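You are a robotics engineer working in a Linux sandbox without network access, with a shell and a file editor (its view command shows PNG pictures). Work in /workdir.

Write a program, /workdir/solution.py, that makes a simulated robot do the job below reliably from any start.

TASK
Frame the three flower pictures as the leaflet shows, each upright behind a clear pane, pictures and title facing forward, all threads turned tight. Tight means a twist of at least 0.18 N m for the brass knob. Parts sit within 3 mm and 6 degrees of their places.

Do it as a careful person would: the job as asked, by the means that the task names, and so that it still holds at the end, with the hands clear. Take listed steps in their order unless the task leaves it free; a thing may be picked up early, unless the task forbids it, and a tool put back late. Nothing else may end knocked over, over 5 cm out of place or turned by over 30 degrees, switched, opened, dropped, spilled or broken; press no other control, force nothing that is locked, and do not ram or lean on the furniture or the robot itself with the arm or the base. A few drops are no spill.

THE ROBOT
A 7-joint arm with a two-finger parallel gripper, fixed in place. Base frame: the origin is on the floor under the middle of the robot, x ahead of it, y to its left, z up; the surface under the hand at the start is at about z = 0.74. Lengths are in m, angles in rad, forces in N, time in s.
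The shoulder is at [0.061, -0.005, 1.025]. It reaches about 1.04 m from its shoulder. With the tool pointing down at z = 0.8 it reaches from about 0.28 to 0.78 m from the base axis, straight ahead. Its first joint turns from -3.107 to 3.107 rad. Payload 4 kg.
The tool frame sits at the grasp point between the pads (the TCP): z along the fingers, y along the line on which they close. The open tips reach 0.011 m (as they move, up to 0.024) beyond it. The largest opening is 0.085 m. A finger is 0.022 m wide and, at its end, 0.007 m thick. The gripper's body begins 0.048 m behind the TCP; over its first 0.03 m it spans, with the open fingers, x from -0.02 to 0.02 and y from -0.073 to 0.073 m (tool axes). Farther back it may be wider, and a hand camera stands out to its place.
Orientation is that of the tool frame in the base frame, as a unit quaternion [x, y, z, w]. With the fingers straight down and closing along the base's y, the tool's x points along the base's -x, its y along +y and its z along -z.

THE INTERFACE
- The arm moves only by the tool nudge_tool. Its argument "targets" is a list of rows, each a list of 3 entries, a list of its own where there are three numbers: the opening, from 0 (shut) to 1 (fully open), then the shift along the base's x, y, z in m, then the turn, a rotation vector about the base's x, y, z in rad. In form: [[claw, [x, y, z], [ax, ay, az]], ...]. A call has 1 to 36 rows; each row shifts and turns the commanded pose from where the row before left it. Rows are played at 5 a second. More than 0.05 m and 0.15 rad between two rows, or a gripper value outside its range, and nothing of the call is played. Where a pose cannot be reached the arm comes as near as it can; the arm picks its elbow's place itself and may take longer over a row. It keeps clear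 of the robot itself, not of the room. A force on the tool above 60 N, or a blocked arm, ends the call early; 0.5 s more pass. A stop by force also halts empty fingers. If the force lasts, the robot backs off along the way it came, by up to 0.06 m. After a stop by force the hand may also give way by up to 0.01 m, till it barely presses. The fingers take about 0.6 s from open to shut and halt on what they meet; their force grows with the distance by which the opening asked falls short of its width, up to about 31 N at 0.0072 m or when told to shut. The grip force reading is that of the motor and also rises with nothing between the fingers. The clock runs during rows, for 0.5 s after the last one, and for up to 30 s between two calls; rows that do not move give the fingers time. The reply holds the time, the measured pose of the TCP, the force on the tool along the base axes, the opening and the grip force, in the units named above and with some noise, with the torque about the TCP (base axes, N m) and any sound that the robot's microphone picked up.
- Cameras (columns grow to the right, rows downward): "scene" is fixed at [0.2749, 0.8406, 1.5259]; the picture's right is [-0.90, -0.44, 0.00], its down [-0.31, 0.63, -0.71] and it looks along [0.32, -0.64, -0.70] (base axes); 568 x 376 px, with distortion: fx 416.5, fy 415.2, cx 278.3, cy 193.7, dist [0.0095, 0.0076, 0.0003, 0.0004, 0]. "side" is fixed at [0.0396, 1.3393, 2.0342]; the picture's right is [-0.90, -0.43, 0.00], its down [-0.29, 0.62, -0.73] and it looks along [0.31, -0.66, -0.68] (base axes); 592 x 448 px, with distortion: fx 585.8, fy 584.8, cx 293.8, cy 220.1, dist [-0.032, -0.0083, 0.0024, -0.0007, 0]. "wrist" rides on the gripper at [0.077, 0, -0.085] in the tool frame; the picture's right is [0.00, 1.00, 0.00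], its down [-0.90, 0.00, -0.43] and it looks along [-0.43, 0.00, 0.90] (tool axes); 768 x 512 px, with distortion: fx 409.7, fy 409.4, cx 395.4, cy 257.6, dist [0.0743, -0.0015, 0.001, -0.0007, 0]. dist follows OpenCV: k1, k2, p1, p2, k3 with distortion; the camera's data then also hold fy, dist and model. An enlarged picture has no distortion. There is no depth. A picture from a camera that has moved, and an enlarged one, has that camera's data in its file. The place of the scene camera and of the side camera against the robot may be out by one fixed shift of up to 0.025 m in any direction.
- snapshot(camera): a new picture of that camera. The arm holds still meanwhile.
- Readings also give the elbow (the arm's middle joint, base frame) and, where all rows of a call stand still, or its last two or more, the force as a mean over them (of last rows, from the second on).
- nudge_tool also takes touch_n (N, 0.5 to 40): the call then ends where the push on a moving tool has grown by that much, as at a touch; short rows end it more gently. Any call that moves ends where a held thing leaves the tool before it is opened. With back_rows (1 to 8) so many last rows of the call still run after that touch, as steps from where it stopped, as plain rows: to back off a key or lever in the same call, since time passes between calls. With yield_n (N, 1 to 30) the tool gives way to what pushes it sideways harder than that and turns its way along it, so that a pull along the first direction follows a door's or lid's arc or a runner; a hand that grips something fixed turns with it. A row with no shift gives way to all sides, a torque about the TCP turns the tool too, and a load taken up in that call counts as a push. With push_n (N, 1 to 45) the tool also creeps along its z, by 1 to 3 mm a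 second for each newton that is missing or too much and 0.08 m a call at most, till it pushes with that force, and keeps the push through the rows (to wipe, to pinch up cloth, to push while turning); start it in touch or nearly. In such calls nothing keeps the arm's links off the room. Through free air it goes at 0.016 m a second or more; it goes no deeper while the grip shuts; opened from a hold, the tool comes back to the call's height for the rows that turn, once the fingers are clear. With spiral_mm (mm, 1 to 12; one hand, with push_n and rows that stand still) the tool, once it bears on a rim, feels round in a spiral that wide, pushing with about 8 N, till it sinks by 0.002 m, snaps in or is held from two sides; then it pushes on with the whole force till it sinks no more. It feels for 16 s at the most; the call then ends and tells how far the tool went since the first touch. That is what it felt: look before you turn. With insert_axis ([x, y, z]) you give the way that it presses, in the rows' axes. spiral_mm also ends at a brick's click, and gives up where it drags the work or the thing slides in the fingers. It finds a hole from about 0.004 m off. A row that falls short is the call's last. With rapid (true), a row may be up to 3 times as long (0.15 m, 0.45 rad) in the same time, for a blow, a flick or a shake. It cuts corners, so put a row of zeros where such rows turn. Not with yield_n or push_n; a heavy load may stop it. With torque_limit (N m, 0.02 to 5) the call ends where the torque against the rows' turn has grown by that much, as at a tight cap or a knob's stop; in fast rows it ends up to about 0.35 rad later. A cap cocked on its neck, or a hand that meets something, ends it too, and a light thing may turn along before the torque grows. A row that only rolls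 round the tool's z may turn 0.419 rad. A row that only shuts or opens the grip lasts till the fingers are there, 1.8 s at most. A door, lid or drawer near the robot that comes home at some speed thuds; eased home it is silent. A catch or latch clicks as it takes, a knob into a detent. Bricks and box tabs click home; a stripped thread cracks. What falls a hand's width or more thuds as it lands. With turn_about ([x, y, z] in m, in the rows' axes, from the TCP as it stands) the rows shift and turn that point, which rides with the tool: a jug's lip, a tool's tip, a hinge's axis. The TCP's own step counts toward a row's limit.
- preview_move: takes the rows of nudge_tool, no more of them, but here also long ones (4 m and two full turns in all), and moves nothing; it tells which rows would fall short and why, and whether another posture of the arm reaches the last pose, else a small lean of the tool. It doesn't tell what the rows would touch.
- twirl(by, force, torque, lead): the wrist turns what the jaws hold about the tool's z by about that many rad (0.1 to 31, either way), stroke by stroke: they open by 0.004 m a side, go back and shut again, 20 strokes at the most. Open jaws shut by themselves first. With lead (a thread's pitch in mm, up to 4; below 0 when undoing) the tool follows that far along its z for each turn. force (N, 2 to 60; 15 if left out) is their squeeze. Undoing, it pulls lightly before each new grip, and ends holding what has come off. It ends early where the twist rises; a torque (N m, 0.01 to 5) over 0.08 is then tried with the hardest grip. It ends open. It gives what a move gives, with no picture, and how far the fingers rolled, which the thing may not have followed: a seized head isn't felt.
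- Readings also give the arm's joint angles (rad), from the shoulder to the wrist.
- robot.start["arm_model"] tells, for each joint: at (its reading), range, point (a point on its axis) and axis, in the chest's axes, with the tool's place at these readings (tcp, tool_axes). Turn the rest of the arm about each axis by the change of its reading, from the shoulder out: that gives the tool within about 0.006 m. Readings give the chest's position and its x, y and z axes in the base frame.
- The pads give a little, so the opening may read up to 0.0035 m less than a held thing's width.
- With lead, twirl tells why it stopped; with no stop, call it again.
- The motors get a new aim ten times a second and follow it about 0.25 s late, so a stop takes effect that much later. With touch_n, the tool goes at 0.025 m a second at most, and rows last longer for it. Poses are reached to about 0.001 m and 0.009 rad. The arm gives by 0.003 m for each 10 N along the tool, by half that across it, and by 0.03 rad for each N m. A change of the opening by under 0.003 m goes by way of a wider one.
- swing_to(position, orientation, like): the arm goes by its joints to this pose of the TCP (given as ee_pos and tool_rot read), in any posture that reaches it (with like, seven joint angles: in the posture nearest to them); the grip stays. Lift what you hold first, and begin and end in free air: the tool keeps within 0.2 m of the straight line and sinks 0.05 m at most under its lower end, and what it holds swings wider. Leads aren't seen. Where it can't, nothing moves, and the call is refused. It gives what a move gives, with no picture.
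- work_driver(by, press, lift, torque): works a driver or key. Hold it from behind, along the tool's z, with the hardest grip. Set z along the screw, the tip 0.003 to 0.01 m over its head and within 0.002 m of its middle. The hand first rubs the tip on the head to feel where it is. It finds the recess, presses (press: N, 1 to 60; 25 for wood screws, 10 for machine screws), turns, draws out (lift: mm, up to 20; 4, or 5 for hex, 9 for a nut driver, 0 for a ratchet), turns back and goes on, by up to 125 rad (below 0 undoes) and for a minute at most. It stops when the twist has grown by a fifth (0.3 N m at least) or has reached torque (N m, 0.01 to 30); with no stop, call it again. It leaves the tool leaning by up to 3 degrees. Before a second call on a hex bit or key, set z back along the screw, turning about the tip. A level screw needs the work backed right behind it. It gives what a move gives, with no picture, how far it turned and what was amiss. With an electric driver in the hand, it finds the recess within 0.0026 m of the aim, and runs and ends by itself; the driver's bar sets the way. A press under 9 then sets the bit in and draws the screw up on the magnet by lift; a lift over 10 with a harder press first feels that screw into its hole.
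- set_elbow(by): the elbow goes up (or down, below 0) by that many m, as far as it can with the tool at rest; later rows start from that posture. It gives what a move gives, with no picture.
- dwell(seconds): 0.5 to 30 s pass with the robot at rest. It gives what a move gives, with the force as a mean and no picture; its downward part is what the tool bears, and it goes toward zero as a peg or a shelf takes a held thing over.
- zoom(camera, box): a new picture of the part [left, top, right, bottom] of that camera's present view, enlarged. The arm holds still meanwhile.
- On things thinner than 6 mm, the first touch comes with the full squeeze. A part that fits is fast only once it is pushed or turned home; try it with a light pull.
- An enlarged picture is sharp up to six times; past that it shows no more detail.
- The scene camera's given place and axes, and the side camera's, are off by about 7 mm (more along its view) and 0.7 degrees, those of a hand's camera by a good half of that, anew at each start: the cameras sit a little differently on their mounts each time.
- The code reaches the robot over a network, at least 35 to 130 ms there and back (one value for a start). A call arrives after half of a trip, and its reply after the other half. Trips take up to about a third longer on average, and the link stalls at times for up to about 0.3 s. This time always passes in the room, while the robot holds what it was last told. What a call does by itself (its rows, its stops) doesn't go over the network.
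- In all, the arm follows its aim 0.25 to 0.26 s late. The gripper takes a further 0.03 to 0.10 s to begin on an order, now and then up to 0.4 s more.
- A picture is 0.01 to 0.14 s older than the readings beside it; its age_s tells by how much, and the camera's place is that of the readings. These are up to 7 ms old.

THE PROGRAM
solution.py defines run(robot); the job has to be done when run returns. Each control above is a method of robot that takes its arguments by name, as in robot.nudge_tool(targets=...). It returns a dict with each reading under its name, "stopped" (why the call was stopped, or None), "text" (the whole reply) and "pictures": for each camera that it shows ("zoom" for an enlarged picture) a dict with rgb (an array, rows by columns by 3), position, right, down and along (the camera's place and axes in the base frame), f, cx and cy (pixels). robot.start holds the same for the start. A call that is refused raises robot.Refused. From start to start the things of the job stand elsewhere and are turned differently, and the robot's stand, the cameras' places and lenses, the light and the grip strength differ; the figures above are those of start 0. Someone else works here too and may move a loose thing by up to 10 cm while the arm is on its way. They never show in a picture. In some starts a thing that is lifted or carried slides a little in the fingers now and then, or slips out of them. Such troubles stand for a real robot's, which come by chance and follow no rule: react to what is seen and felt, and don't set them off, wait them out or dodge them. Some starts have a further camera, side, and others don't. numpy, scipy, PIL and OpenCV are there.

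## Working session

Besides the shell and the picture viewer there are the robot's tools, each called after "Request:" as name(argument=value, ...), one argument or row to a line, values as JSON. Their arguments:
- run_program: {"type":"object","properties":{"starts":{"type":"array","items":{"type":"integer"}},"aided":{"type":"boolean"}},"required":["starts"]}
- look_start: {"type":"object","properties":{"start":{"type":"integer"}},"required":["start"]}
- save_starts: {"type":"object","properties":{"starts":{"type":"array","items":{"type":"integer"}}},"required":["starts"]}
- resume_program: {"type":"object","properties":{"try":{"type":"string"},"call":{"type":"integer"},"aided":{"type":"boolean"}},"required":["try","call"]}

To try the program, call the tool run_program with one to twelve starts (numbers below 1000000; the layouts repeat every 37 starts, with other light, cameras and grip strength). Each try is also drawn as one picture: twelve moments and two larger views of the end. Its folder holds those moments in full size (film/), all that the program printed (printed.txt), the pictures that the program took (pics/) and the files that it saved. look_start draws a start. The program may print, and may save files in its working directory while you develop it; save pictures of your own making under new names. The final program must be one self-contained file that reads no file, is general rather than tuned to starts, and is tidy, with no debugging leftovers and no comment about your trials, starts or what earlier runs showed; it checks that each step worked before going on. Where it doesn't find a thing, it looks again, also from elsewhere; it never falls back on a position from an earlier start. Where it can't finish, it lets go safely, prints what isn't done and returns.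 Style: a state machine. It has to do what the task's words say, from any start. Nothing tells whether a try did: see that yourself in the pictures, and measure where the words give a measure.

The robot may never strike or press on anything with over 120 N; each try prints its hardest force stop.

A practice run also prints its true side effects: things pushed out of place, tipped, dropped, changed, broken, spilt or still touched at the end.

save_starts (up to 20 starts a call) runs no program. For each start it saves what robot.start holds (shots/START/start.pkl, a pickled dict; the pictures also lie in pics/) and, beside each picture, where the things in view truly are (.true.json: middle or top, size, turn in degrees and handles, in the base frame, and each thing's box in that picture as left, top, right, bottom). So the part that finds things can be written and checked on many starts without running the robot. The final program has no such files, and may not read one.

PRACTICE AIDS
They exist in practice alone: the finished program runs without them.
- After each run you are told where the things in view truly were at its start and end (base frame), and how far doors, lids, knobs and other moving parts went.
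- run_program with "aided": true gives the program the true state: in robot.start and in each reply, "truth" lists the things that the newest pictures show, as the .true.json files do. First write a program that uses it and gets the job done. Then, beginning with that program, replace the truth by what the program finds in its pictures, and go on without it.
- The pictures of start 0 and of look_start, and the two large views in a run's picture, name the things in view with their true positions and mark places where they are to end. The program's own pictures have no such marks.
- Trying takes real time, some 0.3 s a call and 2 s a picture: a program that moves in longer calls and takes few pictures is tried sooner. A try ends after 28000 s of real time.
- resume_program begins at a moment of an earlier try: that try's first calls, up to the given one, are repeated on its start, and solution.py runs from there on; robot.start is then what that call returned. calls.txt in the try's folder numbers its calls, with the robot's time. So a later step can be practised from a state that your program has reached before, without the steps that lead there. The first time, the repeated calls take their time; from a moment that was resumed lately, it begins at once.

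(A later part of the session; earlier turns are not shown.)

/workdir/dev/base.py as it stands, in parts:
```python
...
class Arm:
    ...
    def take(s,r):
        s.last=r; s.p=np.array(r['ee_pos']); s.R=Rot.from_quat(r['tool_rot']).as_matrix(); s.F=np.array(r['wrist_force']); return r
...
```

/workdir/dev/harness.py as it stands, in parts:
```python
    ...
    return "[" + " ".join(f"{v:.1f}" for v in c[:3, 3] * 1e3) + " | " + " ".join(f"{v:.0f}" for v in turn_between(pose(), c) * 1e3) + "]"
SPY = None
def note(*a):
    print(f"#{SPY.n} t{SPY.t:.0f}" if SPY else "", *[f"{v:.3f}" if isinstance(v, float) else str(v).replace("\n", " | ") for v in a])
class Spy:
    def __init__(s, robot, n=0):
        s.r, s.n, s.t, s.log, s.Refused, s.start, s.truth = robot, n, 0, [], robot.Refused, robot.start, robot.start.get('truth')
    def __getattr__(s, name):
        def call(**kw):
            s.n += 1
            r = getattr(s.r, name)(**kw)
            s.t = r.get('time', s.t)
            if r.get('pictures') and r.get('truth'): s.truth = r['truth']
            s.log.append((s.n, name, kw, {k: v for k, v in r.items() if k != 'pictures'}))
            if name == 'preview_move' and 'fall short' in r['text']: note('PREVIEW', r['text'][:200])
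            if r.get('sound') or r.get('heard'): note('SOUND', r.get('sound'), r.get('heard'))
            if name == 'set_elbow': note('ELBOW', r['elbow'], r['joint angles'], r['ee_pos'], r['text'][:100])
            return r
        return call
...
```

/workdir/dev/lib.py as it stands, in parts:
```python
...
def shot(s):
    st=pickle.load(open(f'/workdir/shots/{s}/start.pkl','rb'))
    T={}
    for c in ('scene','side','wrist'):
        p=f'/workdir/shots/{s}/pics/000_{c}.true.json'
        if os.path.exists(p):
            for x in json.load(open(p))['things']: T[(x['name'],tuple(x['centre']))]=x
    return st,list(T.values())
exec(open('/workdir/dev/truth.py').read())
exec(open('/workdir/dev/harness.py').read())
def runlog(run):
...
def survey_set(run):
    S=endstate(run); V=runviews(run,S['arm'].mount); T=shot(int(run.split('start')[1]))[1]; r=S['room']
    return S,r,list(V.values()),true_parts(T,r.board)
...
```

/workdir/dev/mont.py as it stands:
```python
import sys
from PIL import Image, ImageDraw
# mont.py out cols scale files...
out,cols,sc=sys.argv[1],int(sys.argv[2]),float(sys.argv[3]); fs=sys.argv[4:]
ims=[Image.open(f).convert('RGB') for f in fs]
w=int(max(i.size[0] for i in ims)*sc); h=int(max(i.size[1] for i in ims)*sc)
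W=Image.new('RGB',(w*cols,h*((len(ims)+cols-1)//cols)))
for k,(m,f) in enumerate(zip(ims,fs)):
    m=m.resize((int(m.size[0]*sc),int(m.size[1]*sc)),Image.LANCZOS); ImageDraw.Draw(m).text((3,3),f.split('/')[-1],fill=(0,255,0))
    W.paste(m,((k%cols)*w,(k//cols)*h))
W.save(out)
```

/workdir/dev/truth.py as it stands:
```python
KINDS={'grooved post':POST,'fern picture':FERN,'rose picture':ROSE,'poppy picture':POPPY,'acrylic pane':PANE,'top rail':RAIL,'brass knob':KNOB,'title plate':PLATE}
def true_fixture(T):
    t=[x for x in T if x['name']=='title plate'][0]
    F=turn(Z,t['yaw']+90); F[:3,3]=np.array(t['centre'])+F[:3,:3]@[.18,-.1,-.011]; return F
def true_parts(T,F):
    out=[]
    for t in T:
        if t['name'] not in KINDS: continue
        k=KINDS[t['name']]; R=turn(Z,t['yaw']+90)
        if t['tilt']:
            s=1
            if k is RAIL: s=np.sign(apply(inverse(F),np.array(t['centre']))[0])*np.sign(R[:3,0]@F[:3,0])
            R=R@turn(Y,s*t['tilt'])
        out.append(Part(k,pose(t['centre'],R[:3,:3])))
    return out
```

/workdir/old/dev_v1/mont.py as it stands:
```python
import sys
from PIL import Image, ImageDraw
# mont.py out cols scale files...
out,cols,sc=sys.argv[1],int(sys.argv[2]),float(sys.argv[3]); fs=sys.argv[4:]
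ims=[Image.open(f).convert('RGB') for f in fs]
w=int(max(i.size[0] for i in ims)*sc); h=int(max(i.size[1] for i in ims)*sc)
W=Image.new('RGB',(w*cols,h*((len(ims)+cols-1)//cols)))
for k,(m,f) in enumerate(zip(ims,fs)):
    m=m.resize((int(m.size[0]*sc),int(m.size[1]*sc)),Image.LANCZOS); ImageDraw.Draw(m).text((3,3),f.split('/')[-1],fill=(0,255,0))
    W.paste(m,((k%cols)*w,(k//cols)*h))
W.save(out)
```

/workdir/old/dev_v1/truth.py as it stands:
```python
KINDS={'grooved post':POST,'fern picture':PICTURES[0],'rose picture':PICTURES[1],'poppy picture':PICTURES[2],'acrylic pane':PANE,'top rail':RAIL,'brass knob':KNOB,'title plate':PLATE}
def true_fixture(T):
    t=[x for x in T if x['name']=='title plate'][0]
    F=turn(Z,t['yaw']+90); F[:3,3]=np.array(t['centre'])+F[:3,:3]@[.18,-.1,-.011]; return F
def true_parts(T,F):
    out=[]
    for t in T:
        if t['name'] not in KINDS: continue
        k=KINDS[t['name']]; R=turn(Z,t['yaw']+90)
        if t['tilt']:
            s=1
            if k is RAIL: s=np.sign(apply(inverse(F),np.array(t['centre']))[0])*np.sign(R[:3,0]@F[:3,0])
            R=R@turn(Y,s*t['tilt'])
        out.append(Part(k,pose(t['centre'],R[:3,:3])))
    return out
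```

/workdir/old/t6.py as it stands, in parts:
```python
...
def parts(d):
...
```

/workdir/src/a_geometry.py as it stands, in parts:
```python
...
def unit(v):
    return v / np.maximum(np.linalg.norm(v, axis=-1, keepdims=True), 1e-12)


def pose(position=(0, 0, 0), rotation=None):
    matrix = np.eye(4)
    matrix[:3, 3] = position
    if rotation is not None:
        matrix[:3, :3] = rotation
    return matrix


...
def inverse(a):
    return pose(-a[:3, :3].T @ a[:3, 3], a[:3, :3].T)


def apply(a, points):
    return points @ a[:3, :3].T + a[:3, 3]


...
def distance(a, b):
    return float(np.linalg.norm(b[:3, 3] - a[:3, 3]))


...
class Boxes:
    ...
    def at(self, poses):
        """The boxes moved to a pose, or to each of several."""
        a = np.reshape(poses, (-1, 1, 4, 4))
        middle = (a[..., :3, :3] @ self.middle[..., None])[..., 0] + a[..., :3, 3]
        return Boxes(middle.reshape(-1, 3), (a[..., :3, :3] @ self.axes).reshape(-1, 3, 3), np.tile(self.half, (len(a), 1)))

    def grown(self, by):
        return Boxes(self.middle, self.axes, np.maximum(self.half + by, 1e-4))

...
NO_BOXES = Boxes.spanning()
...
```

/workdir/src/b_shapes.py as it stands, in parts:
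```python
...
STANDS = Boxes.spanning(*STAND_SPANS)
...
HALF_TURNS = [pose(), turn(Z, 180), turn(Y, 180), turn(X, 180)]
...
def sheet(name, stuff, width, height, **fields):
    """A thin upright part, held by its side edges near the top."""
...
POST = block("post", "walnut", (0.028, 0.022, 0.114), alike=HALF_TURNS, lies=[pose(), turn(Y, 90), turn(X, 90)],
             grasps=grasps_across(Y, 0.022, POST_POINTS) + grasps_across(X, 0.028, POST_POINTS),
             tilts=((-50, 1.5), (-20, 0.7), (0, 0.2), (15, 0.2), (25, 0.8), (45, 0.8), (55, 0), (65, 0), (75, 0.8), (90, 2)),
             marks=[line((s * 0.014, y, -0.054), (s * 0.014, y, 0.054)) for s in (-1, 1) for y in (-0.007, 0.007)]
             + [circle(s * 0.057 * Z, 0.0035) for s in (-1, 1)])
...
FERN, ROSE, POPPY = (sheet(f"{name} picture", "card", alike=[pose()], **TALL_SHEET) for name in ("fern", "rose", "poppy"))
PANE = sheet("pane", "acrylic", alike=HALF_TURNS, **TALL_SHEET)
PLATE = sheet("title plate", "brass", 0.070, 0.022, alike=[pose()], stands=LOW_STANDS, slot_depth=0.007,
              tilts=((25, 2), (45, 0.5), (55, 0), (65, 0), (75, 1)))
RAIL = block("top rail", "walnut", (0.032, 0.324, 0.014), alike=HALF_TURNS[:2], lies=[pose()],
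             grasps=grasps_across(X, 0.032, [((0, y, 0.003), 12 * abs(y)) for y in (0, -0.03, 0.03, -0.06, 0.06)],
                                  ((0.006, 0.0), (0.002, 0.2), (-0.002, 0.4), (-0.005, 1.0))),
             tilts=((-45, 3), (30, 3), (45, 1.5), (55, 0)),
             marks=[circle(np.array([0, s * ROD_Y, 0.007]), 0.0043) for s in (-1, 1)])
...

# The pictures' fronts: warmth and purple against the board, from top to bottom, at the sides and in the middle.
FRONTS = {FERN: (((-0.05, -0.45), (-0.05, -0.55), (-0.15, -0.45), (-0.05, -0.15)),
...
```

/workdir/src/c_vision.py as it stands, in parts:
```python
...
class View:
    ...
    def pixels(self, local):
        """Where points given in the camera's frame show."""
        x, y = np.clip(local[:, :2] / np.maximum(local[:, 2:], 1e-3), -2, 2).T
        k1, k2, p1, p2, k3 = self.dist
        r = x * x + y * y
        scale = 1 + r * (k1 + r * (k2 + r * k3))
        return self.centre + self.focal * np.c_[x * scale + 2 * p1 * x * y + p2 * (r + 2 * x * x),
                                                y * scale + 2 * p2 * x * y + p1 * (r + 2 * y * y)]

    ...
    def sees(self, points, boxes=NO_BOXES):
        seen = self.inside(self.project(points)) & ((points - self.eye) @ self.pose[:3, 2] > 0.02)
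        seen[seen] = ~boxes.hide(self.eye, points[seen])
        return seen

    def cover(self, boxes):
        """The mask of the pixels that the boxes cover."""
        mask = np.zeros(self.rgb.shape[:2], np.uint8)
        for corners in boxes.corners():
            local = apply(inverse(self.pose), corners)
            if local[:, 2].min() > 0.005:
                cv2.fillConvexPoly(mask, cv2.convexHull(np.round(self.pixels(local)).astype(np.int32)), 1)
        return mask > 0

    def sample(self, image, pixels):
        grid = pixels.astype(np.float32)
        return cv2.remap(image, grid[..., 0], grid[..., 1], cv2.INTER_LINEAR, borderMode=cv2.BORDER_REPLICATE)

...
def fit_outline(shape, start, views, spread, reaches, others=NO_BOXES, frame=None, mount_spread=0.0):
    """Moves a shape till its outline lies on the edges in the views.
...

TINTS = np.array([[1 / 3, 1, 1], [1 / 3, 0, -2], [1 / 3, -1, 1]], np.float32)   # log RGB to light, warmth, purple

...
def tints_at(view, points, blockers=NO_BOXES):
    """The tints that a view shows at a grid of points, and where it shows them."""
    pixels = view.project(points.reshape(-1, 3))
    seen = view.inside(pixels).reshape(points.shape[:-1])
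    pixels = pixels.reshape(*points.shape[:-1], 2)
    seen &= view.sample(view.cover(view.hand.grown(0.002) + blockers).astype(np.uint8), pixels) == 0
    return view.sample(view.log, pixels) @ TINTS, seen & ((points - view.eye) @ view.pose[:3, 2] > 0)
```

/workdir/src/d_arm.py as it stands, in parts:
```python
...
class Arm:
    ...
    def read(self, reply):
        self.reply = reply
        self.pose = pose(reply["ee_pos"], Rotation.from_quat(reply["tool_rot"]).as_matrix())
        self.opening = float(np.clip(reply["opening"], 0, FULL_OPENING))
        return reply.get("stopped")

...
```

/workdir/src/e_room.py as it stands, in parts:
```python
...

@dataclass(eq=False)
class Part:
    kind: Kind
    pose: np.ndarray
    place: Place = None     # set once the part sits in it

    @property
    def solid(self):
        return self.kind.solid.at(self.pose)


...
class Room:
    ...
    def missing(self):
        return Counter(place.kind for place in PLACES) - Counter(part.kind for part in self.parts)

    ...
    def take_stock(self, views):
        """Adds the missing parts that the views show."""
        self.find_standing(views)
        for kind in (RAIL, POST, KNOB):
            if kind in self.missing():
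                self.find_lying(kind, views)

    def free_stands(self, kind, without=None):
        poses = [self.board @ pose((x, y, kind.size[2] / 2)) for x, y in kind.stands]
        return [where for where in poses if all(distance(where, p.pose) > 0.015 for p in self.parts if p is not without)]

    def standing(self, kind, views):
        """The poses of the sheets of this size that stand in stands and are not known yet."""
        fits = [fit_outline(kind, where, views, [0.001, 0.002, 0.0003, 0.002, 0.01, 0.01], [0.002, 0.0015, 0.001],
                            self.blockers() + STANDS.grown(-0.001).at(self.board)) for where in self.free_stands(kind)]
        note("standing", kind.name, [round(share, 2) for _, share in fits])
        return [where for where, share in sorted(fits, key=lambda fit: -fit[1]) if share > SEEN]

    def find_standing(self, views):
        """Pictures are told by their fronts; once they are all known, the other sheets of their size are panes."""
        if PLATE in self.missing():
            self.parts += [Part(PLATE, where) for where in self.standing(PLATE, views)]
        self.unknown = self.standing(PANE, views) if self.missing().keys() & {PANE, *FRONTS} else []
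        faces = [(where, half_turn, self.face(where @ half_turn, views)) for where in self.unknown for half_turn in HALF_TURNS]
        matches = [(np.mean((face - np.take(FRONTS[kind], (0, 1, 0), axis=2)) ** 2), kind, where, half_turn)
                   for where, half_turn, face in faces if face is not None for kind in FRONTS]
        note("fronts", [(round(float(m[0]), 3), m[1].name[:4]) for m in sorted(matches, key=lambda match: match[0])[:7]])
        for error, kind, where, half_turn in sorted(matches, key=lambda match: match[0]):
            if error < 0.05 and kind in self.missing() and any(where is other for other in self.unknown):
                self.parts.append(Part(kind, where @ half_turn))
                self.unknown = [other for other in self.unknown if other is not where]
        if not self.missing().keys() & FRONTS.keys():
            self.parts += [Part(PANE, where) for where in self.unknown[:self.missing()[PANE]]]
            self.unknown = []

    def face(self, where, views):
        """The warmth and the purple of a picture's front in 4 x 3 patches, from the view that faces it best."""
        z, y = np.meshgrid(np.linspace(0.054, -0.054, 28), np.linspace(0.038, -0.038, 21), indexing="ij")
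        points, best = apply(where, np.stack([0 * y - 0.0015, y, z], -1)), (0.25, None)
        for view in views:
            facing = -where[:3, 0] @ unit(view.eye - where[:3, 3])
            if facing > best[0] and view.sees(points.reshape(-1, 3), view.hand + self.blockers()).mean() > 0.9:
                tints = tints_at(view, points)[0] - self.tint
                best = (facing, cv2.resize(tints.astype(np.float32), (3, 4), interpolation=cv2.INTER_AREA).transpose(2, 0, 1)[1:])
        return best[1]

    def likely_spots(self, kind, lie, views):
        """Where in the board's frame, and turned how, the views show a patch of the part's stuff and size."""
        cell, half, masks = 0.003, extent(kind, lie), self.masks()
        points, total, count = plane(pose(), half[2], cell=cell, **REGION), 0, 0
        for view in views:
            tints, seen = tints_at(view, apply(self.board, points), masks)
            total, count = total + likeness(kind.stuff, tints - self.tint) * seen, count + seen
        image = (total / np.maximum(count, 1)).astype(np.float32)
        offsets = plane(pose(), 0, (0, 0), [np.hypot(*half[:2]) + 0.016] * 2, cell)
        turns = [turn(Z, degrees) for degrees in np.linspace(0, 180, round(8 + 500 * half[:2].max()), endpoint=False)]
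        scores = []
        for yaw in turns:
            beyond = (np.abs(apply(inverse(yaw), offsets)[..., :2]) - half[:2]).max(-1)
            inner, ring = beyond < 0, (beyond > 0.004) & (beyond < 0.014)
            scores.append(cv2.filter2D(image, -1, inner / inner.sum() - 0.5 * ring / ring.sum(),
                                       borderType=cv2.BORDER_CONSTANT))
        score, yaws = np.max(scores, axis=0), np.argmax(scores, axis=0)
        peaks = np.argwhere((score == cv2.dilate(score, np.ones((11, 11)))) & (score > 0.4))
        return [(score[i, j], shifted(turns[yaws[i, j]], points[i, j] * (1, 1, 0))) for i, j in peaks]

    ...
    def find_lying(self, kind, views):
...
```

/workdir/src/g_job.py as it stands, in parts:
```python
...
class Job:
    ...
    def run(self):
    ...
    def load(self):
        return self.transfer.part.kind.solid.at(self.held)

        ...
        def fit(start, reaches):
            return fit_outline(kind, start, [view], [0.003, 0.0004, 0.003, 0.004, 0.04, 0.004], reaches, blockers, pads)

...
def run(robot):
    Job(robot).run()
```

```bash
cd /workdir && python - <<'E'
exec(open('/workdir/dev/lib.py').read())
for s in range(20):
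    st,T=shot(s); F=true_fixture(T)
    print(s,np.round(F[:3,3],3),round(np.degrees(np.arctan2(F[1,0],F[0,0]))),[ (t['name'].split()[-1 if 'picture' not in t['name'] else 0][:4],tuple(np.round(apply(inverse(F),np.array(t['centre']))[:2],2).tolist()),round((t['yaw']+90-np.degrees(np.arctan2(F[1,0],F[0,0]))+180)%360-180),t['tilt']) for t in T if t['name'] in ('brass knob','top rail') or 'picture' in t['name']])
E
```

```text
0 [0.665 0.275 0.752] 0 [('fern', (-0.07, 0.34), 0, 0), ('rose', (-0.18, 0.27), 0, 0), ('popp', (0.04, 0.26), 0, 0), ('rail', (-0.1, 0.0), 0, 0), ('knob', (-0.24, -0.09), 22, 0), ('knob', (0.12, -0.15), 58, 0)]
1 [ 0.559 -0.17   0.752] -45 [('fern', (-0.07, 0.34), 0, 0), ('rose', (-0.18, 0.27), 0, 0), ('popp', (0.04, 0.26), 0, 0), ('rail', (0.1, 0.03), 12, 0), ('knob', (-0.25, -0.3), -71, 0), ('knob', (-0.15, -0.15), 126, 0)]
2 [0.565 0.275 0.752] 0 [('fern', (-0.07, 0.34), 0, 0), ('rose', (-0.18, 0.27), 0, 0), ('popp', (0.04, 0.26), 0, 0), ('rail', (-0.13, 0.0), 176, 0), ('knob', (-0.26, 0.12), -46, 0), ('knob', (0.08, -0.19), -142, 0)]
3 [0.665 0.275 0.752] 0 [('fern', (-0.07, 0.34), 0, 0), ('rose', (-0.18, 0.27), 0, 0), ('popp', (0.04, 0.26), 0, 0), ('rail', (-0.1, 0.0), 0, 0), ('knob', (-0.08, 0.22), -156, 0), ('knob', (-0.24, -0.36), -155, 0)]
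4 [0.615 0.325 0.752] 0 [('fern', (-0.07, 0.34), 0, 0), ('rose', (-0.18, 0.27), 0, 0), ('popp', (0.04, 0.26), 0, 0), ('rail', (-0.12, 0.14), -4, 0), ('knob', (-0.11, -0.13), -45, 0), ('knob', (0.09, -0.02), -60, 0)]
5 [0.715 0.225 0.752] 0 [('fern', (-0.07, 0.34), 0, 0), ('rose', (-0.18, 0.27), 0, 0), ('popp', (0.04, 0.26), 0, 0), ('rail', (-0.11, 0.0), 0, 0), ('knob', (-0.02, -0.22), -142, 0), ('knob', (-0.2, 0.01), -22, 0)]
6 [0.565 0.275 0.752] 0 [('fern', (-0.07, 0.34), 0, 0), ('rose', (-0.18, 0.27), 0, 0), ('popp', (0.04, 0.26), 0, 0), ('rail', (-0.1, 0.0), 0, 0), ('knob', (0.12, -0.18), 110, 0), ('knob', (-0.25, 0.01), 24, 0)]
7 [0.615 0.325 0.752] 0 [('fern', (-0.07, 0.34), 0, 0), ('rose', (-0.18, 0.27), 0, 0), ('popp', (0.04, 0.26), 0, 0), ('rail', (0.07, 0.08), -1, 0), ('knob', (-0.06, 0.21), -30, 0), ('knob', (-0.17, 0.17), 57, 0)]
8 [0.565 0.275 0.752] 0 [('fern', (-0.07, 0.34), 0, 0), ('rose', (-0.18, 0.27), 0, 0), ('popp', (0.04, 0.26), 0, 0), ('rail', (-0.1, 0.0), 0, 0), ('knob', (-0.18, -0.14), 153, 0), ('knob', (-0.01, -0.22), -164, 0)]
9 [0.615 0.275 0.752] 0 [('fern', (-0.07, 0.34), 0, 0), ('rose', (-0.18, 0.27), 0, 0), ('popp', (0.04, 0.26), 0, 0), ('rail', (-0.1, 0.0), 0, 0), ('knob', (-0.14, 0.23), -11, 0), ('knob', (-0.22, 0.22), 63, 0)]
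10 [0.565 0.225 0.752] 0 [('fern', (-0.07, 0.34), 0, 0), ('rose', (-0.18, 0.27), 0, 0), ('popp', (0.04, 0.26), 0, 0), ('rail', (-0.12, 0.1), 175, 0), ('knob', (-0.24, 0.01), 129, 0), ('knob', (0.09, -0.04), 84, 0)]
11 [0.665 0.275 0.752] 0 [('fern', (-0.07, 0.34), 0, 0), ('rose', (-0.18, 0.27), 0, 0), ('popp', (0.04, 0.26), 0, 0), ('rail', (0.07, -0.03), -180, 0), ('knob', (-0.15, 0.18), 174, 0), ('knob', (-0.22, -0.14), -176, 0)]
12 [0.665 0.225 0.752] 0 [('fern', (-0.07, 0.34), 0, 0), ('rose', (-0.18, 0.27), 0, 0), ('popp', (0.04, 0.26), 0, 0), ('rail', (0.1, 0.23), -177, 0), ('knob', (-0.24, 0.31), 45, 0), ('knob', (-0.25, -0.37), -94, 0)]
13 [0.665 0.275 0.752] 0 [('fern', (-0.07, 0.34), 0, 0), ('rose', (-0.18, 0.27), 0, 0), ('popp', (0.04, 0.26), 0, 0), ('rail', (-0.1, 0.0), 0, 0), ('knob', (-0.05, 0.22), 80, 0), ('knob', (0.06, -0.2), -134, 0)]
14 [0.615 0.225 0.752] 0 [('fern', (-0.07, 0.34), 0, 0), ('rose', (-0.18, 0.27), 0, 0), ('popp', (0.04, 0.26), 0, 0), ('rail', (-0.12, 0.05), 6, 0), ('knob', (-0.18, 0.2), 6, 0), ('knob', (0.08, -0.06), -34, 0)]
15 [0.665 0.225 0.752] 0 [('fern', (-0.07, 0.34), 0, 0), ('rose', (-0.18, 0.27), 0, 0), ('popp', (0.04, 0.26), 0, 0), ('rail', (-0.24, 0.05), 5, 19), ('knob', (0.08, -0.19), -158, 0), ('knob', (-0.2, -0.16), -130, 0)]
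16 [0.565 0.275 0.752] 0 [('fern', (-0.07, 0.34), 0, 0), ('rose', (-0.18, 0.27), 0, 0), ('popp', (0.04, 0.26), 0, 0), ('rail', (0.12, 0.03), 1, 27), ('knob', (-0.08, 0.04), -68, 0), ('knob', (-0.17, 0.03), 122, 0)]
17 [0.565 0.275 0.752] 0 [('fern', (-0.07, 0.34), 0, 0), ('rose', (-0.18, 0.27), 0, 0), ('popp', (0.04, 0.26), 0, 0), ('rail', (-0.1, 0.0), 0, 0), ('knob', (-0.21, -0.11), 3, 0), ('knob', (-0.25, -0.22), -148, 0)]
18 [0.565 0.225 0.752] 0 [('fern', (-0.07, 0.34), 0, 0), ('rose', (-0.18, 0.27), 0, 0), ('popp', (0.04, 0.26), 0, 0), ('rail', (-0.12, 0.16), -4, 0), ('knob', (-0.12, -0.05), 42, 0), ('knob', (0.09, -0.22), 120, 0)]
19 [0.565 0.325 0.752] 0 [('fern', (-0.07, 0.34), 0, 0), ('rose', (-0.18, 0.27), 0, 0), ('popp', (0.04, 0.26), 0, 0), ('rail', (-0.25, 0.14), 1, 0), ('knob', (0.09, -0.07), 60, 0), ('knob', (-0.16, -0.13), 37, 0)]
```

```bash
cd /workdir && python - <<'E'
import pickle,numpy as np
D=pickle.load(open('/tmp/faces.pkl','rb'))
for k in ('fern','rose','popp'):
    A=[d for d in D if d[2]==k and d[5].mean()>.7 and d[3]>.3]
    G=np.ma.array([d[4][...,1:] for d in A],mask=[~np.repeat(d[5][...,None],2,2) for d in A]); T=G.mean(0).filled(0); T=(T+T[:,::-1])/2
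    print(k,len(A),[[tuple(np.round(r[:3]*10).astype(int).tolist()) for r in T[...,c]] for c in (0,1)])
E
cat > t8.py <<'E'
exec(open('/workdir/dev/lib.py').read())
import cProfile,pstats
S,r,vs,tp=survey_set('013_start18'); r.parts=[]; r.unknown=[]
cProfile.run('r.take_stock(vs[:5])','/tmp/p'); pstats.Stats('/tmp/p').sort_stats('cumtime').print_stats(22)
E
python t8.py | cut -c1-170
```

```text
fern 11 [[(-3, -4, -8), (-3, -5, -7), (-3, -6, -6), (-3, -6, -6), (-3, -6, -5), (-2, -4, -3)], [(2, 0, -7), (2, -2, -6), (2, -4, -4), (1, -5, -4), (0, -5, -2), (1, -2, -1)]]
rose 9 [[(3, 0, -1), (4, -1, 0), (4, -1, 0), (4, 1, -1), (4, 2, 1), (3, 2, -3)], [(-3, 4, 7), (-3, 9, 10), (-3, 9, 10), (-4, 3, 7), (-5, -9, -3), (-3, -6, -4)]]
popp 24 [[(-8, 2, 4), (-7, 8, 7), (-4, 9, 8), (-7, -2, 8), (-7, -6, -6), (-6, -7, -6)], [(-2, -2, 0), (-1, 0, 5), (-2, 0, 6), (-2, -1, -1), (-2, -6, -2), (-1, -4, -4)]]
 standing title plate [0.66]
 standing pane [0.84, 0.91, 0.68, 0.81, 0.76, 0.88]
 fronts [(0.018, 'popp'), (0.063, 'fern'), (0.063, 'fern'), (0.206, 'popp'), (0.21, 'popp'), (0.257, 'rose'), (0.261, 'rose')]
 found top rail 0.550 [-0.258 -0.267  0.005]
 found post 0.840 [-0.153 -0.205  0.014]
 found knob 0.890 [-0.124 -0.048  0.015]
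 found knob 0.760 [ 0.087 -0.216  0.015]
Mon Dec 21 18:51:38 2026    /tmp/p

         1355766 function calls (1355720 primitive calls) in 14.034 seconds

   Ordered by: cumulative time
   List reduced from 300 to 22 due to restriction <22>

   ncalls  tottime  percall  cumtime  percall filename:lineno(function)
        1    0.000    0.000   14.034   14.034 {built-in method builtins.exec}
        1    0.000    0.000   14.033   14.033 <string>:1(<module>)
        1    0.000    0.000   14.033   14.033 /workdir/src/e_room.py:165(take_stock)
        3    0.006    0.002   13.292    4.431 /workdir/src/e_room.py:240(find_lying)
       30    0.417    0.014    6.236    0.208 /workdir/src/c_vision.py:101(fit_outline)
       23    0.003    0.000    5.704    0.248 /workdir/src/e_room.py:257(fit_lying)
        6    0.181    0.030    4.410    0.735 /workdir/src/e_room.py:211(likely_spots)
      214    0.137    0.001    4.153    0.019 /workdir/src/c_vision.py:164(tints_at)
       36    0.009    0.000    3.092    0.086 /workdir/src/e_room.py:231(looks_like)
      214    0.187    0.001    2.949    0.014 /workdir/src/c_vision.py:59(cover)
    11576    1.638    0.000    2.883    0.000 /workdir/src/c_vision.py:33(pixels)
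      910    0.174    0.000    2.785    0.003 /workdir/src/c_vision.py:89(visible_outline)
     4786    0.036    0.000    2.417    0.001 /workdir/src/c_vision.py:42(project)
      206    2.050    0.010    2.050    0.010 {filter2D}
    19144    0.261    0.000    1.400    0.000 /workdir/src/c_vision.py:25(pose)
      928    0.093    0.000    1.299    0.001 /workdir/src/c_vision.py:54(sees)
      608    0.355    0.001    1.271    0.002 /workdir/src/c_vision.py:72(edges_near)
    19356    0.089    0.000    1.167    0.000 /workdir/src/a_geometry.py:43(twist)
     1032    0.062    0.000    0.893    0.001 {built-in method builtins.sum}
        1    0.001    0.001    0.741    0.741 /workdir/src/e_room.py:183(find_standing)
     3468    0.024    0.000    0.732    0.000 /workdir/src/c_vision.py:68(sample)
```

```bash
cd /workdir && python - <<'E'
import re
def sub(f,a,b,n=1):
    s=open(f).read(); assert s.count(a)>=1,(f,a); open(f,'w').write(s.replace(a,b) if n==0 else s.replace(a,b,n))
s=open('src/b_shapes.py').read()
i=s.index("# The pictures' fronts"); j=s.index("@dataclass(eq=False)\nclass Place")
s=s[:i]+'''# The pictures' fronts in 6 x 5 patches: warmth, then purple, from top to bottom and from one side to the middle.
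FRONTS = {kind: np.take(front, (0, 1, 2, 1, 0), axis=2).transpose(1, 2, 0) / 10 for kind, front in (
    (FERN, (((-3, -4, -8), (-3, -5, -7), (-3, -6, -6), (-3, -6, -6), (-3, -6, -5), (-2, -4, -3)),
            ((2, 0, -7), (2, -2, -6), (2, -4, -4), (1, -5, -4), (0, -5, -2), (1, -2, -1)))),
    (ROSE, (((3, 0, -1), (4, -1, 0), (4, -1, 0), (4, 1, -1), (4, 2, 1), (3, 2, -3)),
            ((-3, 4, 7), (-3, 9, 10), (-3, 9, 10), (-4, 3, 7), (-5, -9, -3), (-3, -6, -4)))),
    (POPPY, (((-8, 2, 4), (-7, 8, 7), (-4, 9, 8), (-7, -2, 8), (-7, -6, -6), (-6, -7, -6)),
             ((-2, -2, 0), (-1, 0, 5), (-2, 0, 6), (-2, -1, -1), (-2, -6, -2), (-1, -4, -4)))))}


'''+s[j:]
open('src/b_shapes.py','w').write(s)
f='src/c_vision.py'
sub(f,'''        return self.centre + self.focal * np.c_[x * scale + 2 * p1 * x * y + p2 * (r + 2 * x * x),
                                                y * scale + 2 * p2 * x * y + p1 * (r + 2 * y * y)]''',
'''        return self.centre + self.focal * np.column_stack([x * scale + 2 * p1 * x * y + p2 * (r + 2 * x * x),
                                                           y * scale + 2 * p2 * x * y + p1 * (r + 2 * y * y)])''')
sub(f,'''        for corners in boxes.corners():
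            local = apply(inverse(self.pose), corners)
            if local[:, 2].min() > 0.005:
                cv2.fillConvexPoly(mask, cv2.convexHull(np.round(self.pixels(local)).astype(np.int32)), 1)
        return mask > 0''','''        local = apply(inverse(self.pose), boxes.corners())
        pixels = self.pixels(local[local[..., 2].min(1) > 0.005].reshape(-1, 3))
        for corners in np.round(pixels).astype(np.int32).reshape(-1, 8, 2):
            cv2.fillConvexPoly(mask, cv2.convexHull(corners), 1)
        return mask''')
sub(f,'''view.sample(view.cover(view.hand.grown(0.002) + blockers).astype(np.uint8), pixels) == 0''','''view.sample(view.cover(view.hand.grown(0.002) + blockers), pixels) == 0''')
sub(f,'''    @property
    def hand(self):
        return NO_BOXES if self.opening is None else hand(self.opening, 0.002).grown(0.0003).at(self.tool)
''','''    @property
    def hand(self):
        return NO_BOXES if self.opening is None else hand(self.opening, 0.002).grown(0.0003).at(self.tool)
''')
s=open('src/e_room.py').read()
i=s.index("    def standing(self"); j=s.index("    def likely_spots")
s=s[:i]+'''    def standing(self, kind, views):
        """The poses of the sheets of this size that stand in stands and are not known yet."""
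        blockers, fits = self.blockers() + STANDS.grown(-0.001).at(self.board), []
        for start in self.free_stands(kind):
            where, _ = fit_outline(kind, start, views, [0.001, 0.002, 0.0003, 0.002, 0.01, 0.01],
                                   [0.002, 0.0015, 0.001], blockers)
            fits.append((where, best_share(kind, where, views, blockers)))
        note("standing", kind.name, [round(share, 2) for _, share in fits])
        return [where for where, share in sorted(fits, key=lambda fit: -fit[1]) if share > 0.45]

    def find_standing(self, views):
        """Pictures are told by their fronts; once they are all known, the other sheets of their size are panes."""
        if PLATE in self.missing():
            self.parts += [Part(PLATE, where) for where in self.standing(PLATE, views)]
        self.unknown = self.standing(PANE, views) if self.missing().keys() & {PANE, *FRONTS} else []
        matches = [(match, kind, where, half_turn) for where in self.unknown for half_turn in HALF_TURNS
                   for kind, match in self.fronts_at(where @ half_turn, views).items()]
        note("fronts", [(round(float(m[0]), 2), m[1].name[:4]) for m in sorted(matches, key=lambda match: -match[0])[:7]])
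        for match, kind, where, half_turn in sorted(matches, key=lambda found: -found[0]):
            if match > 0.7 and kind in self.missing() and any(where is other for other in self.unknown):
                self.parts.append(Part(kind, where @ half_turn))
                self.unknown = [other for other in self.unknown if other is not where]
        if not self.missing().keys() & FRONTS.keys():
            self.parts += [Part(PANE, where) for where in self.unknown[:self.missing()[PANE]]]
            self.unknown = []

    def fronts_at(self, where, views):
        """For each picture, up to 1: how well its front matches what the views show on the front of a sheet."""
        z, y = np.meshgrid(np.linspace(0.042, -0.042, 36), np.linspace(0.038, -0.038, 30), indexing="ij")
        points, matches = apply(where, np.stack([0 * y - 0.0015, y, z], -1)), dict.fromkeys(FRONTS, 0.0)
        for view in views:
            seen = view.sees(points.reshape(-1, 3), view.hand + self.blockers()).reshape(6, 6, 5, 6).all((1, 3))
            if seen.mean() > 0.75 and -where[:3, 0] @ unit(view.eye - where[:3, 3]) > 0.2:
                patches = tints_at(view, points)[0].reshape(6, 6, 5, 6, 3).mean((1, 3))[seen][:, 1:]
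                patches -= patches.mean(0)
                for kind, front in FRONTS.items():
                    match = patches.ravel() @ unit((front[seen] - front[seen].mean(0)).ravel())
                    matches[kind] = max(matches[kind], match / np.hypot(np.linalg.norm(patches), 0.3))
        return matches

'''+s[j:]
s=s.replace('''cv2.filter2D(image, -1, inner / inner.sum() - 0.5 * ring / ring.sum(),
                                       borderType=cv2.BORDER_CONSTANT))''','''cv2.filter2D(image, -1, np.float32(inner / inner.sum() - 0.5 * ring / ring.sum()),
                                       borderType=cv2.BORDER_CONSTANT))''')
open('src/e_room.py','w').write(s)
sub(f,'''TINTS = np.array''','''def best_share(shape, where, views, others):
    """The share of the outline that lies on edges, in the best of the views that show most of the shape."""
    points = apply(where, shape.outline[:, :3])
    return max((fit_outline(shape, where, [view], [0.0005] * 3 + [0] * 3, [0.001], others)[1]
                for view in views if view.sees(points, view.hand).mean() > 0.8), default=0.0)


TINTS = np.array''')
f='dev/harness.py'
sub(f,'''    print(f"#{SPY.n} t{SPY.t:.0f}" if SPY else "", *[f"{v:.3f}" if isinstance(v, float) else str(v).replace("\\n", " | ") for v in a])''',
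'''    print(f"#{SPY.n} t{SPY.t:.0f}" if SPY else "", *[f"{v:.3f}" if isinstance(v, float) else str(v).replace("\\n", " | ") for v in a], file=SPY.file if SPY else None, flush=True) if not QUIET else 0''')
sub(f,'SPY = None\n','SPY = None; QUIET = 0\n')
sub(f,'''    def __getattr__(s, name):''','''        s.file = open('notes.txt', 'w')
    def __getattr__(s, name):''')
E
cat > t8.py <<'E'
exec(open('/workdir/dev/lib.py').read())
QUIET=1
for s in map(int,sys.argv[1:]):
    S,r,vs,tp=survey_set(f'013_start{s}'); print('==',s,len(vs))
    for n in (5,7,len(vs)):
        r.parts=[]; r.unknown=[]; t=time.time()
        r.take_stock(vs[:n]); out=[]
        for p in r.parts:
            q=min((q for q in tp if q.kind is p.kind),key=lambda q:distance(q.pose,p.pose)); e=distance(q.pose,p.pose)*1e3
            if not p.kind.stands or e>1.5:
                r2=copy.copy(r); r2.parts=[x for x in r.parts if x is not p]
                out.append(f"{p.kind.name[-4:]} {e:.1f} {fit_outline(p.kind,p.pose,vs[:n],[1e-4]*6,[.001],r2.blockers())[1]:.2f}/{best_share(p.kind,p.pose,vs[:n],r2.blockers()):.2f}")
        print(n,f'{time.time()-t:.0f}s','; '.join(out),'MISSING',{k.name:n for k,n in r.missing().items()})
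E
export OMP_NUM_THREADS=1 OPENBLAS_NUM_THREADS=1; (python t8.py 2 4 5 12 > /tmp/a.txt & python t8.py 15 17 18 19 > /tmp/b.txt; wait); cat /tmp/a.txt /tmp/b.txt
```

```text
== 2 11
5 9s rail 0.9 0.69/0.00; post 1.0 0.82/0.81; post 1.0 0.81/0.00; post 8.1 0.57/0.00; knob 1.1 0.80/0.80 MISSING {'post': 1, 'fern picture': 1, 'rose picture': 1, 'pane': 3, 'knob': 1}
7 11s rail 0.9 0.81/0.89; post 0.9 0.82/0.90; post 0.9 0.66/0.87; post 8.1 0.57/0.00; knob 1.1 0.85/0.89 MISSING {'post': 1, 'knob': 1}
11 21s rail 0.9 0.84/0.96; post 1.2 0.76/0.88; post 0.9 0.68/0.86; post 0.9 0.69/0.75; post 1.0 0.66/0.84; knob 1.0 0.76/0.89; knob 0.9 0.74/0.84 MISSING {}
== 4 7
5 10s rail 1.1 0.78/0.73; post 1.2 0.81/0.80; post 3.0 0.60/0.60; knob 1.2 0.81/0.87; knob 1.1 0.66/0.79 MISSING {'post': 2, 'fern picture': 1, 'rose picture': 1, 'pane': 3}
7 14s rail 1.1 0.72/0.73; post 1.1 0.86/0.92; post 1.1 0.68/0.00; knob 1.2 0.75/0.87; knob 1.1 0.72/0.90 MISSING {'post': 2}
7 14s rail 1.1 0.72/0.73; post 1.1 0.86/0.92; post 1.1 0.68/0.00; knob 1.2 0.75/0.87; knob 1.1 0.72/0.90 MISSING {'post': 2}
== 5 11
5 13s rail 1.4 0.72/0.69; post 1.4 0.76/0.76; post 1.4 0.74/0.00; knob 1.5 0.75/0.83; knob 1.3 0.71/0.78 MISSING {'post': 2, 'fern picture': 1, 'rose picture': 1, 'pane': 3}
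7 17s rail 1.4 0.73/0.79; post 1.5 0.77/0.84; post 1.4 0.62/0.47; knob 1.3 0.68/0.73; knob 1.3 0.67/0.76 MISSING {'post': 2, 'rose picture': 1, 'pane': 3}
11 21s rail 1.4 0.77/0.80; post 1.5 0.82/0.86; post 1.6 0.79/0.87; post 1.4 0.78/0.95; post 1.4 0.66/0.77; knob 1.3 0.68/0.73; knob 1.4 0.69/0.76 MISSING {'rose picture': 1, 'pane': 3}
== 12 11
5 10s rail 0.2 0.77/0.69; post 0.4 0.80/0.00; post 0.7 0.77/0.79; post 10.6 0.62/0.00 MISSING {'post': 1, 'fern picture': 1, 'rose picture': 1, 'pane': 3, 'knob': 2}
7 13s rail 0.3 0.79/0.89; post 1.2 0.90/0.00; post 0.2 0.72/0.82; post 0.6 0.67/0.74; post 0.3 0.69/0.52; knob 0.8 0.56/0.62 MISSING {'knob': 1}
11 21s rail 0.3 0.78/0.91; post 1.0 0.88/0.00; post 0.2 0.74/0.92; post 0.6 0.75/0.81; post 0.6 0.71/0.76; knob 0.9 0.66/0.00; knob 0.9 0.58/0.58 MISSING {}
== 15 11
5 11s rail 1.7 0.72/0.58; post 2.1 0.82/0.81; post 0.5 0.73/0.70; post 5.4 0.63/0.00; knob 0.6 0.82/0.82; knob 1.7 0.73/0.73 MISSING {'post': 1, 'fern picture': 1, 'rose picture': 1, 'pane': 3}
7 16s rail 0.8 0.75/0.90; post 1.3 0.66/0.49; post 0.4 0.62/0.86; post 5.4 0.60/0.62; knob 0.6 0.71/0.70; knob 0.9 0.64/0.83 MISSING {'post': 1, 'fern picture': 1, 'pane': 3}
11 25s rail 0.7 0.77/0.92; post 0.4 0.72/0.95; post 0.8 0.72/0.72; post 0.4 0.70/0.86; knob 0.3 0.71/0.81; knob 0.6 0.65/0.85 MISSING {'post': 1, 'fern picture': 1, 'pane': 3}
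== 17 11
5 9s rail 1.2 0.79/0.00; post 1.0 0.81/0.93; post 11.8 0.62/0.00; knob 1.1 0.91/0.00 MISSING {'post': 2, 'fern picture': 1, 'rose picture': 1, 'pane': 3, 'knob': 1}
7 10s rail 1.2 0.82/0.97; post 1.1 0.83/0.89; post 1.1 0.76/0.88; knob 1.1 0.91/0.00; knob 0.9 0.90/0.94 MISSING {'post': 2}
11 14s rail 1.2 0.80/0.98; post 1.0 0.85/0.00; post 1.0 0.80/0.88; post 1.1 0.80/0.87; post 0.9 0.78/0.81; knob 1.1 0.86/0.90; knob 0.9 0.85/0.94 MISSING {}
== 18 11
5 11s rail 443.9 0.60/0.00; post 0.8 0.83/0.90; knob 0.7 0.88/0.88; knob 0.6 0.76/0.78 MISSING {'post': 3, 'fern picture': 1, 'rose picture': 1, 'pane': 3}
7 12s rail 0.7 0.88/0.96; post 0.6 0.82/0.92; post 0.6 0.84/0.89; post 0.4 0.82/0.81; post 6.4 0.57/0.48; knob 0.6 0.76/0.78; knob 0.6 0.73/0.89 MISSING {}
11 22s rail 0.8 0.87/0.95; post 0.4 0.85/0.91; post 0.3 0.82/0.98; post 0.4 0.75/0.81; post 0.5 0.70/0.92; knob 0.6 0.75/0.85; knob 0.3 0.73/0.83 MISSING {}
== 19 9
5 11s rail 414.0 0.59/0.00; post 1.1 0.78/0.00; knob 0.9 0.85/0.83; knob 1.0 0.83/0.87 MISSING {'post': 3, 'fern picture': 1, 'rose picture': 1, 'pane': 3}
7 11s rail 1.0 0.85/0.86; post 1.4 0.86/0.74; post 1.1 0.84/0.85; post 1.0 0.83/0.00; post 5.9 0.71/0.63; knob 0.9 0.85/0.83; knob 1.0 0.79/0.87 MISSING {}
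9 14s rail 1.0 0.85/0.86; post 1.5 0.88/0.78; post 1.0 0.84/0.00; post 1.1 0.83/0.84; post 1.5 0.77/0.81; knob 1.0 0.88/0.92; knob 1.1 0.79/0.87 MISSING {}
```

```bash
cd /workdir && ls runs/013_start15/pics | head -40 | tr '\n' ' '; python dev/mont.py pics/m.png 3 0.55 $(ls runs/013_start15/pics/*_wrist.png | tail -11)
```

```text
000_scene.json 000_scene.png 000_side.json 000_side.png 000_wrist.json 000_wrist.png 001_scene.json 001_scene.png 006_wrist.json 006_wrist.png 009_wrist.json 009_wrist.png 013_wrist.json 013_wrist.png 016_wrist.json 016_wrist.png 020_wrist.json 020_wrist.png 025_wrist.json 025_wrist.png 031_wrist.json 031_wrist.png 037_wrist.json 037_wrist.png 041_wrist.json 041_wrist.png 045_wrist.json 045_wrist.png 049_wrist.json 049_wrist.png 
```

View /workdir/pics/m.png

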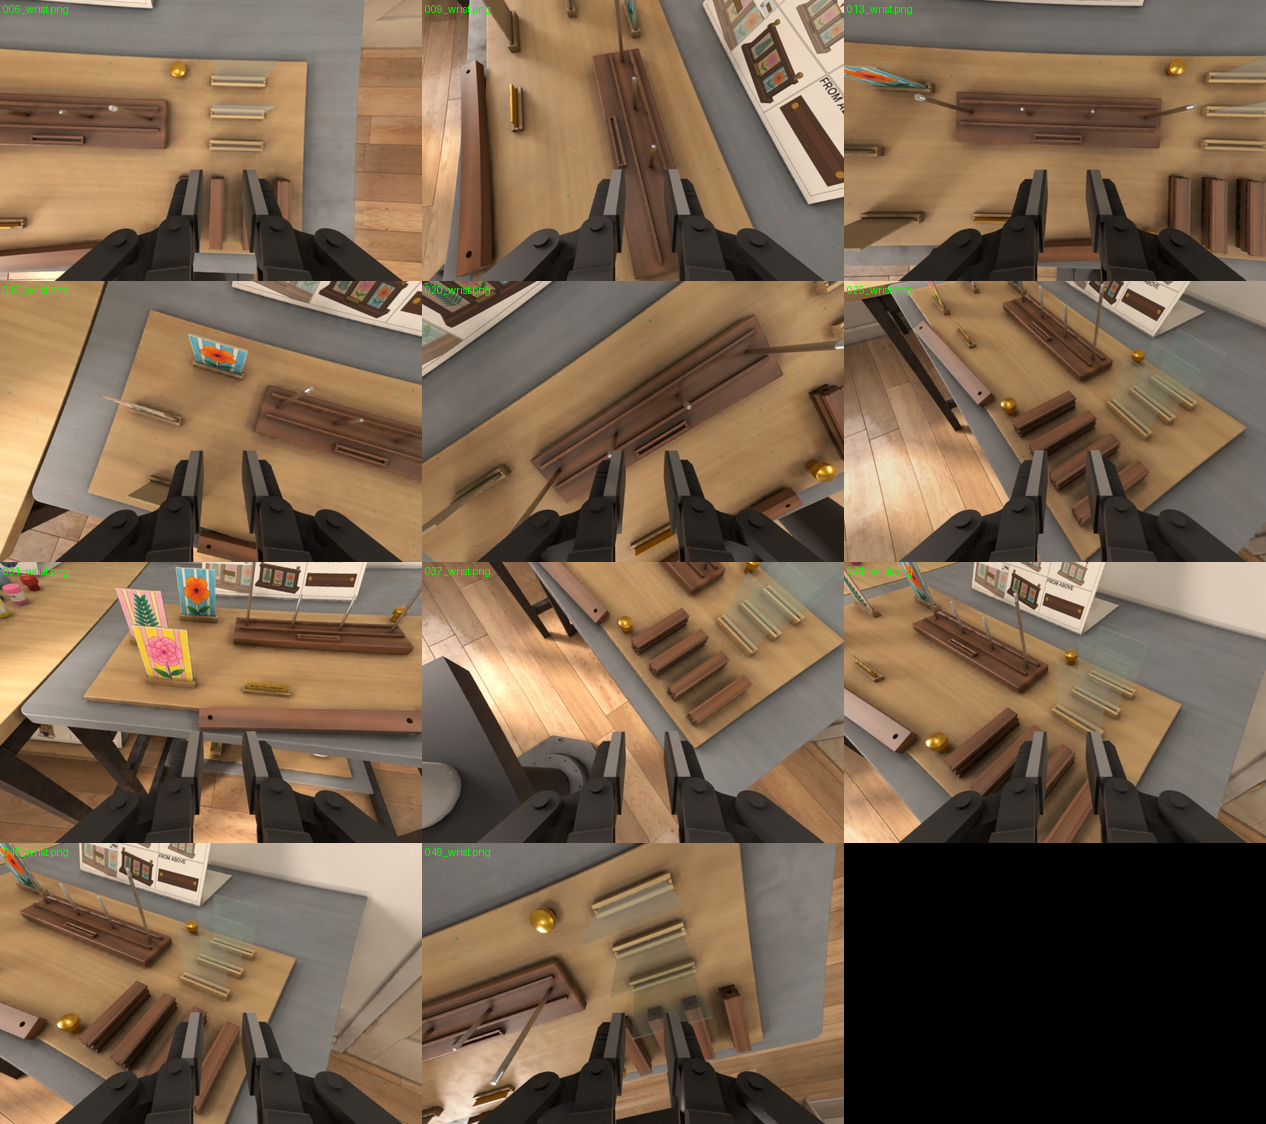

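```bash
cd /workdir && cat > t9.py <<'E'
exec(open('/workdir/dev/lib.py').read())
LOUD=1
S,r,vs,tp=survey_set('013_start15'); r.parts=[]; r.unknown=[]
r.find_standing(vs); r.find_lying(RAIL,vs); r.find_lying(POST,vs)
for p in tp:
    if p.kind is POST: print(apply(inverse(r.board),p.pose[:3,3]))
E
python t9.py | cut -c1-170
```

```text
 standing title plate [0.77]
 standing pane [0.48, 0.9, 0.97, 0.88, 0.96, 0.71]
 fronts [(0.99, 'popp'), (0.99, 'rose'), (0.62, 'fern'), (0.34, 'fern'), (0.22, 'popp'), (0.19, 'fern'), (0.18, 'rose')]
   cand top rail 1.010 [-0.236  0.042  0.007] [-0.  0.  1.] 0.360 [-2.7 2.1 0.0 | -0 -0 32] 0.7501079 0.7074353
   cand top rail 1.010 [-0.238  0.042  0.004] [ 0.358 -0.025  0.933] 0.760 [1.5 2.9 0.4 | -10 34 22] 0.7171521 0.710925
 found top rail 0.760 [-0.237  0.045  0.005]
   cand post 1.380 [-0.149 -0.369  0.014] [-1. -0. -0.] 0.730 [-3.3 -0.6 -0.0 | -0 -0 3] 0.9318182 0.9318182
   cand post 1.280 [-0.152 -0.315  0.014] [-1. -0. -0.] 0.540 [-0.5 0.0 0.0 | -0 -0 3] 0.9318182 0.9318182
   cand post 1.260 [-0.149 -0.369  0.011] [-0.  1. -0.] 0.440 [-2.7 2.5 0.0 | -0 -0 3] 0.9318182 0.93333334
   cand post 1.250 [-0.152 -0.258  0.014] [-1. -0. -0.] 0.700 [-0.6 -1.6 -0.0 | 0 -0 -0] 0.9444444 0.94545454
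   cand post 1.230 [-0.149 -0.312  0.011] [-0.  1. -0.] 0.360 [-2.8 0.1 0.0 | -0 -0 1] 0.9296818 0.93018705
   cand post 1.190 [-0.152 -0.255  0.011] [-0.  1. -0.] 0.410 [-1.1 -1.8 0.0 | -0 -0 1] 0.9444444 0.9444444
   cand post 1.180 [-0.209 -0.324  0.057] [0. 0. 1.] 0.240 [-6.8 -3.6 0.0 | -0 -0 5] 0.6925694 0.4491808
   cand post 1.170 [-0.149 -0.201  0.011] [-0.  1. -0.] 0.530 [-4.1 -0.5 -0.0 | 0 0 -0] 0.9583333 0.95714283
   cand post 1.160 [-0.149 -0.201  0.014] [-1. -0. -0.] 0.730 [-4.2 -3.6 -0.0 | 0 0 -2] 0.9583333 0.95714283
   cand post 1.150 [-0.128 -0.324  0.057] [-0. -0.  1.] 0.240 [1.7 2.8 0.0 | -0 -0 116] 0.41219032 0.28858227
   cand post 1.140 [-0.203 -0.372  0.057] [-0. -0.  1.] 0.190 [4.5 1.6 0.0 | -0 -0 6] 0.88 0.85714287
   cand post 1.060 [-0.131 -0.372  0.057] [-0. -0.  1.] 0.170 [-4.1 1.3 0.0 | -0 -0 39] 0.46543378 0.5002991
   cand post 0.980 [-0.128 -0.228  0.057] [-0. -0.  1.] 0.230 [1.0 2.8 0.0 | 0 -0 -1] 0.12300062 0.18532921
   cand post 0.580 [-0.125 -0.228  0.011] [ 0.  1. -0.] 0.230 [0.7 2.4 -0.0 | 0 0 -6] 0.593836 0.6211934
   cand post 0.570 [-0.128 -0.231  0.014] [-1.  0. -0.] 0.250 [2.0 0.9 0.0 | -0 -0 10] 0.6059236 0.60428214
   cand post 0.470 [-0.164 -0.285  0.011] [ 0.  1. -0.] 0.280 [-0.1 1.2 0.0 | 0 0 -28] 0.4057144 0.3767584
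 found post 0.730 [-0.152 -0.37   0.014]
 found post 0.730 [-0.153 -0.205  0.014]
 found post 0.700 [-0.153 -0.26   0.014]
[-0.153 -0.205  0.014]
[-0.152 -0.26   0.014]
[-0.152 -0.315  0.014]
[-0.152 -0.37   0.014]
```

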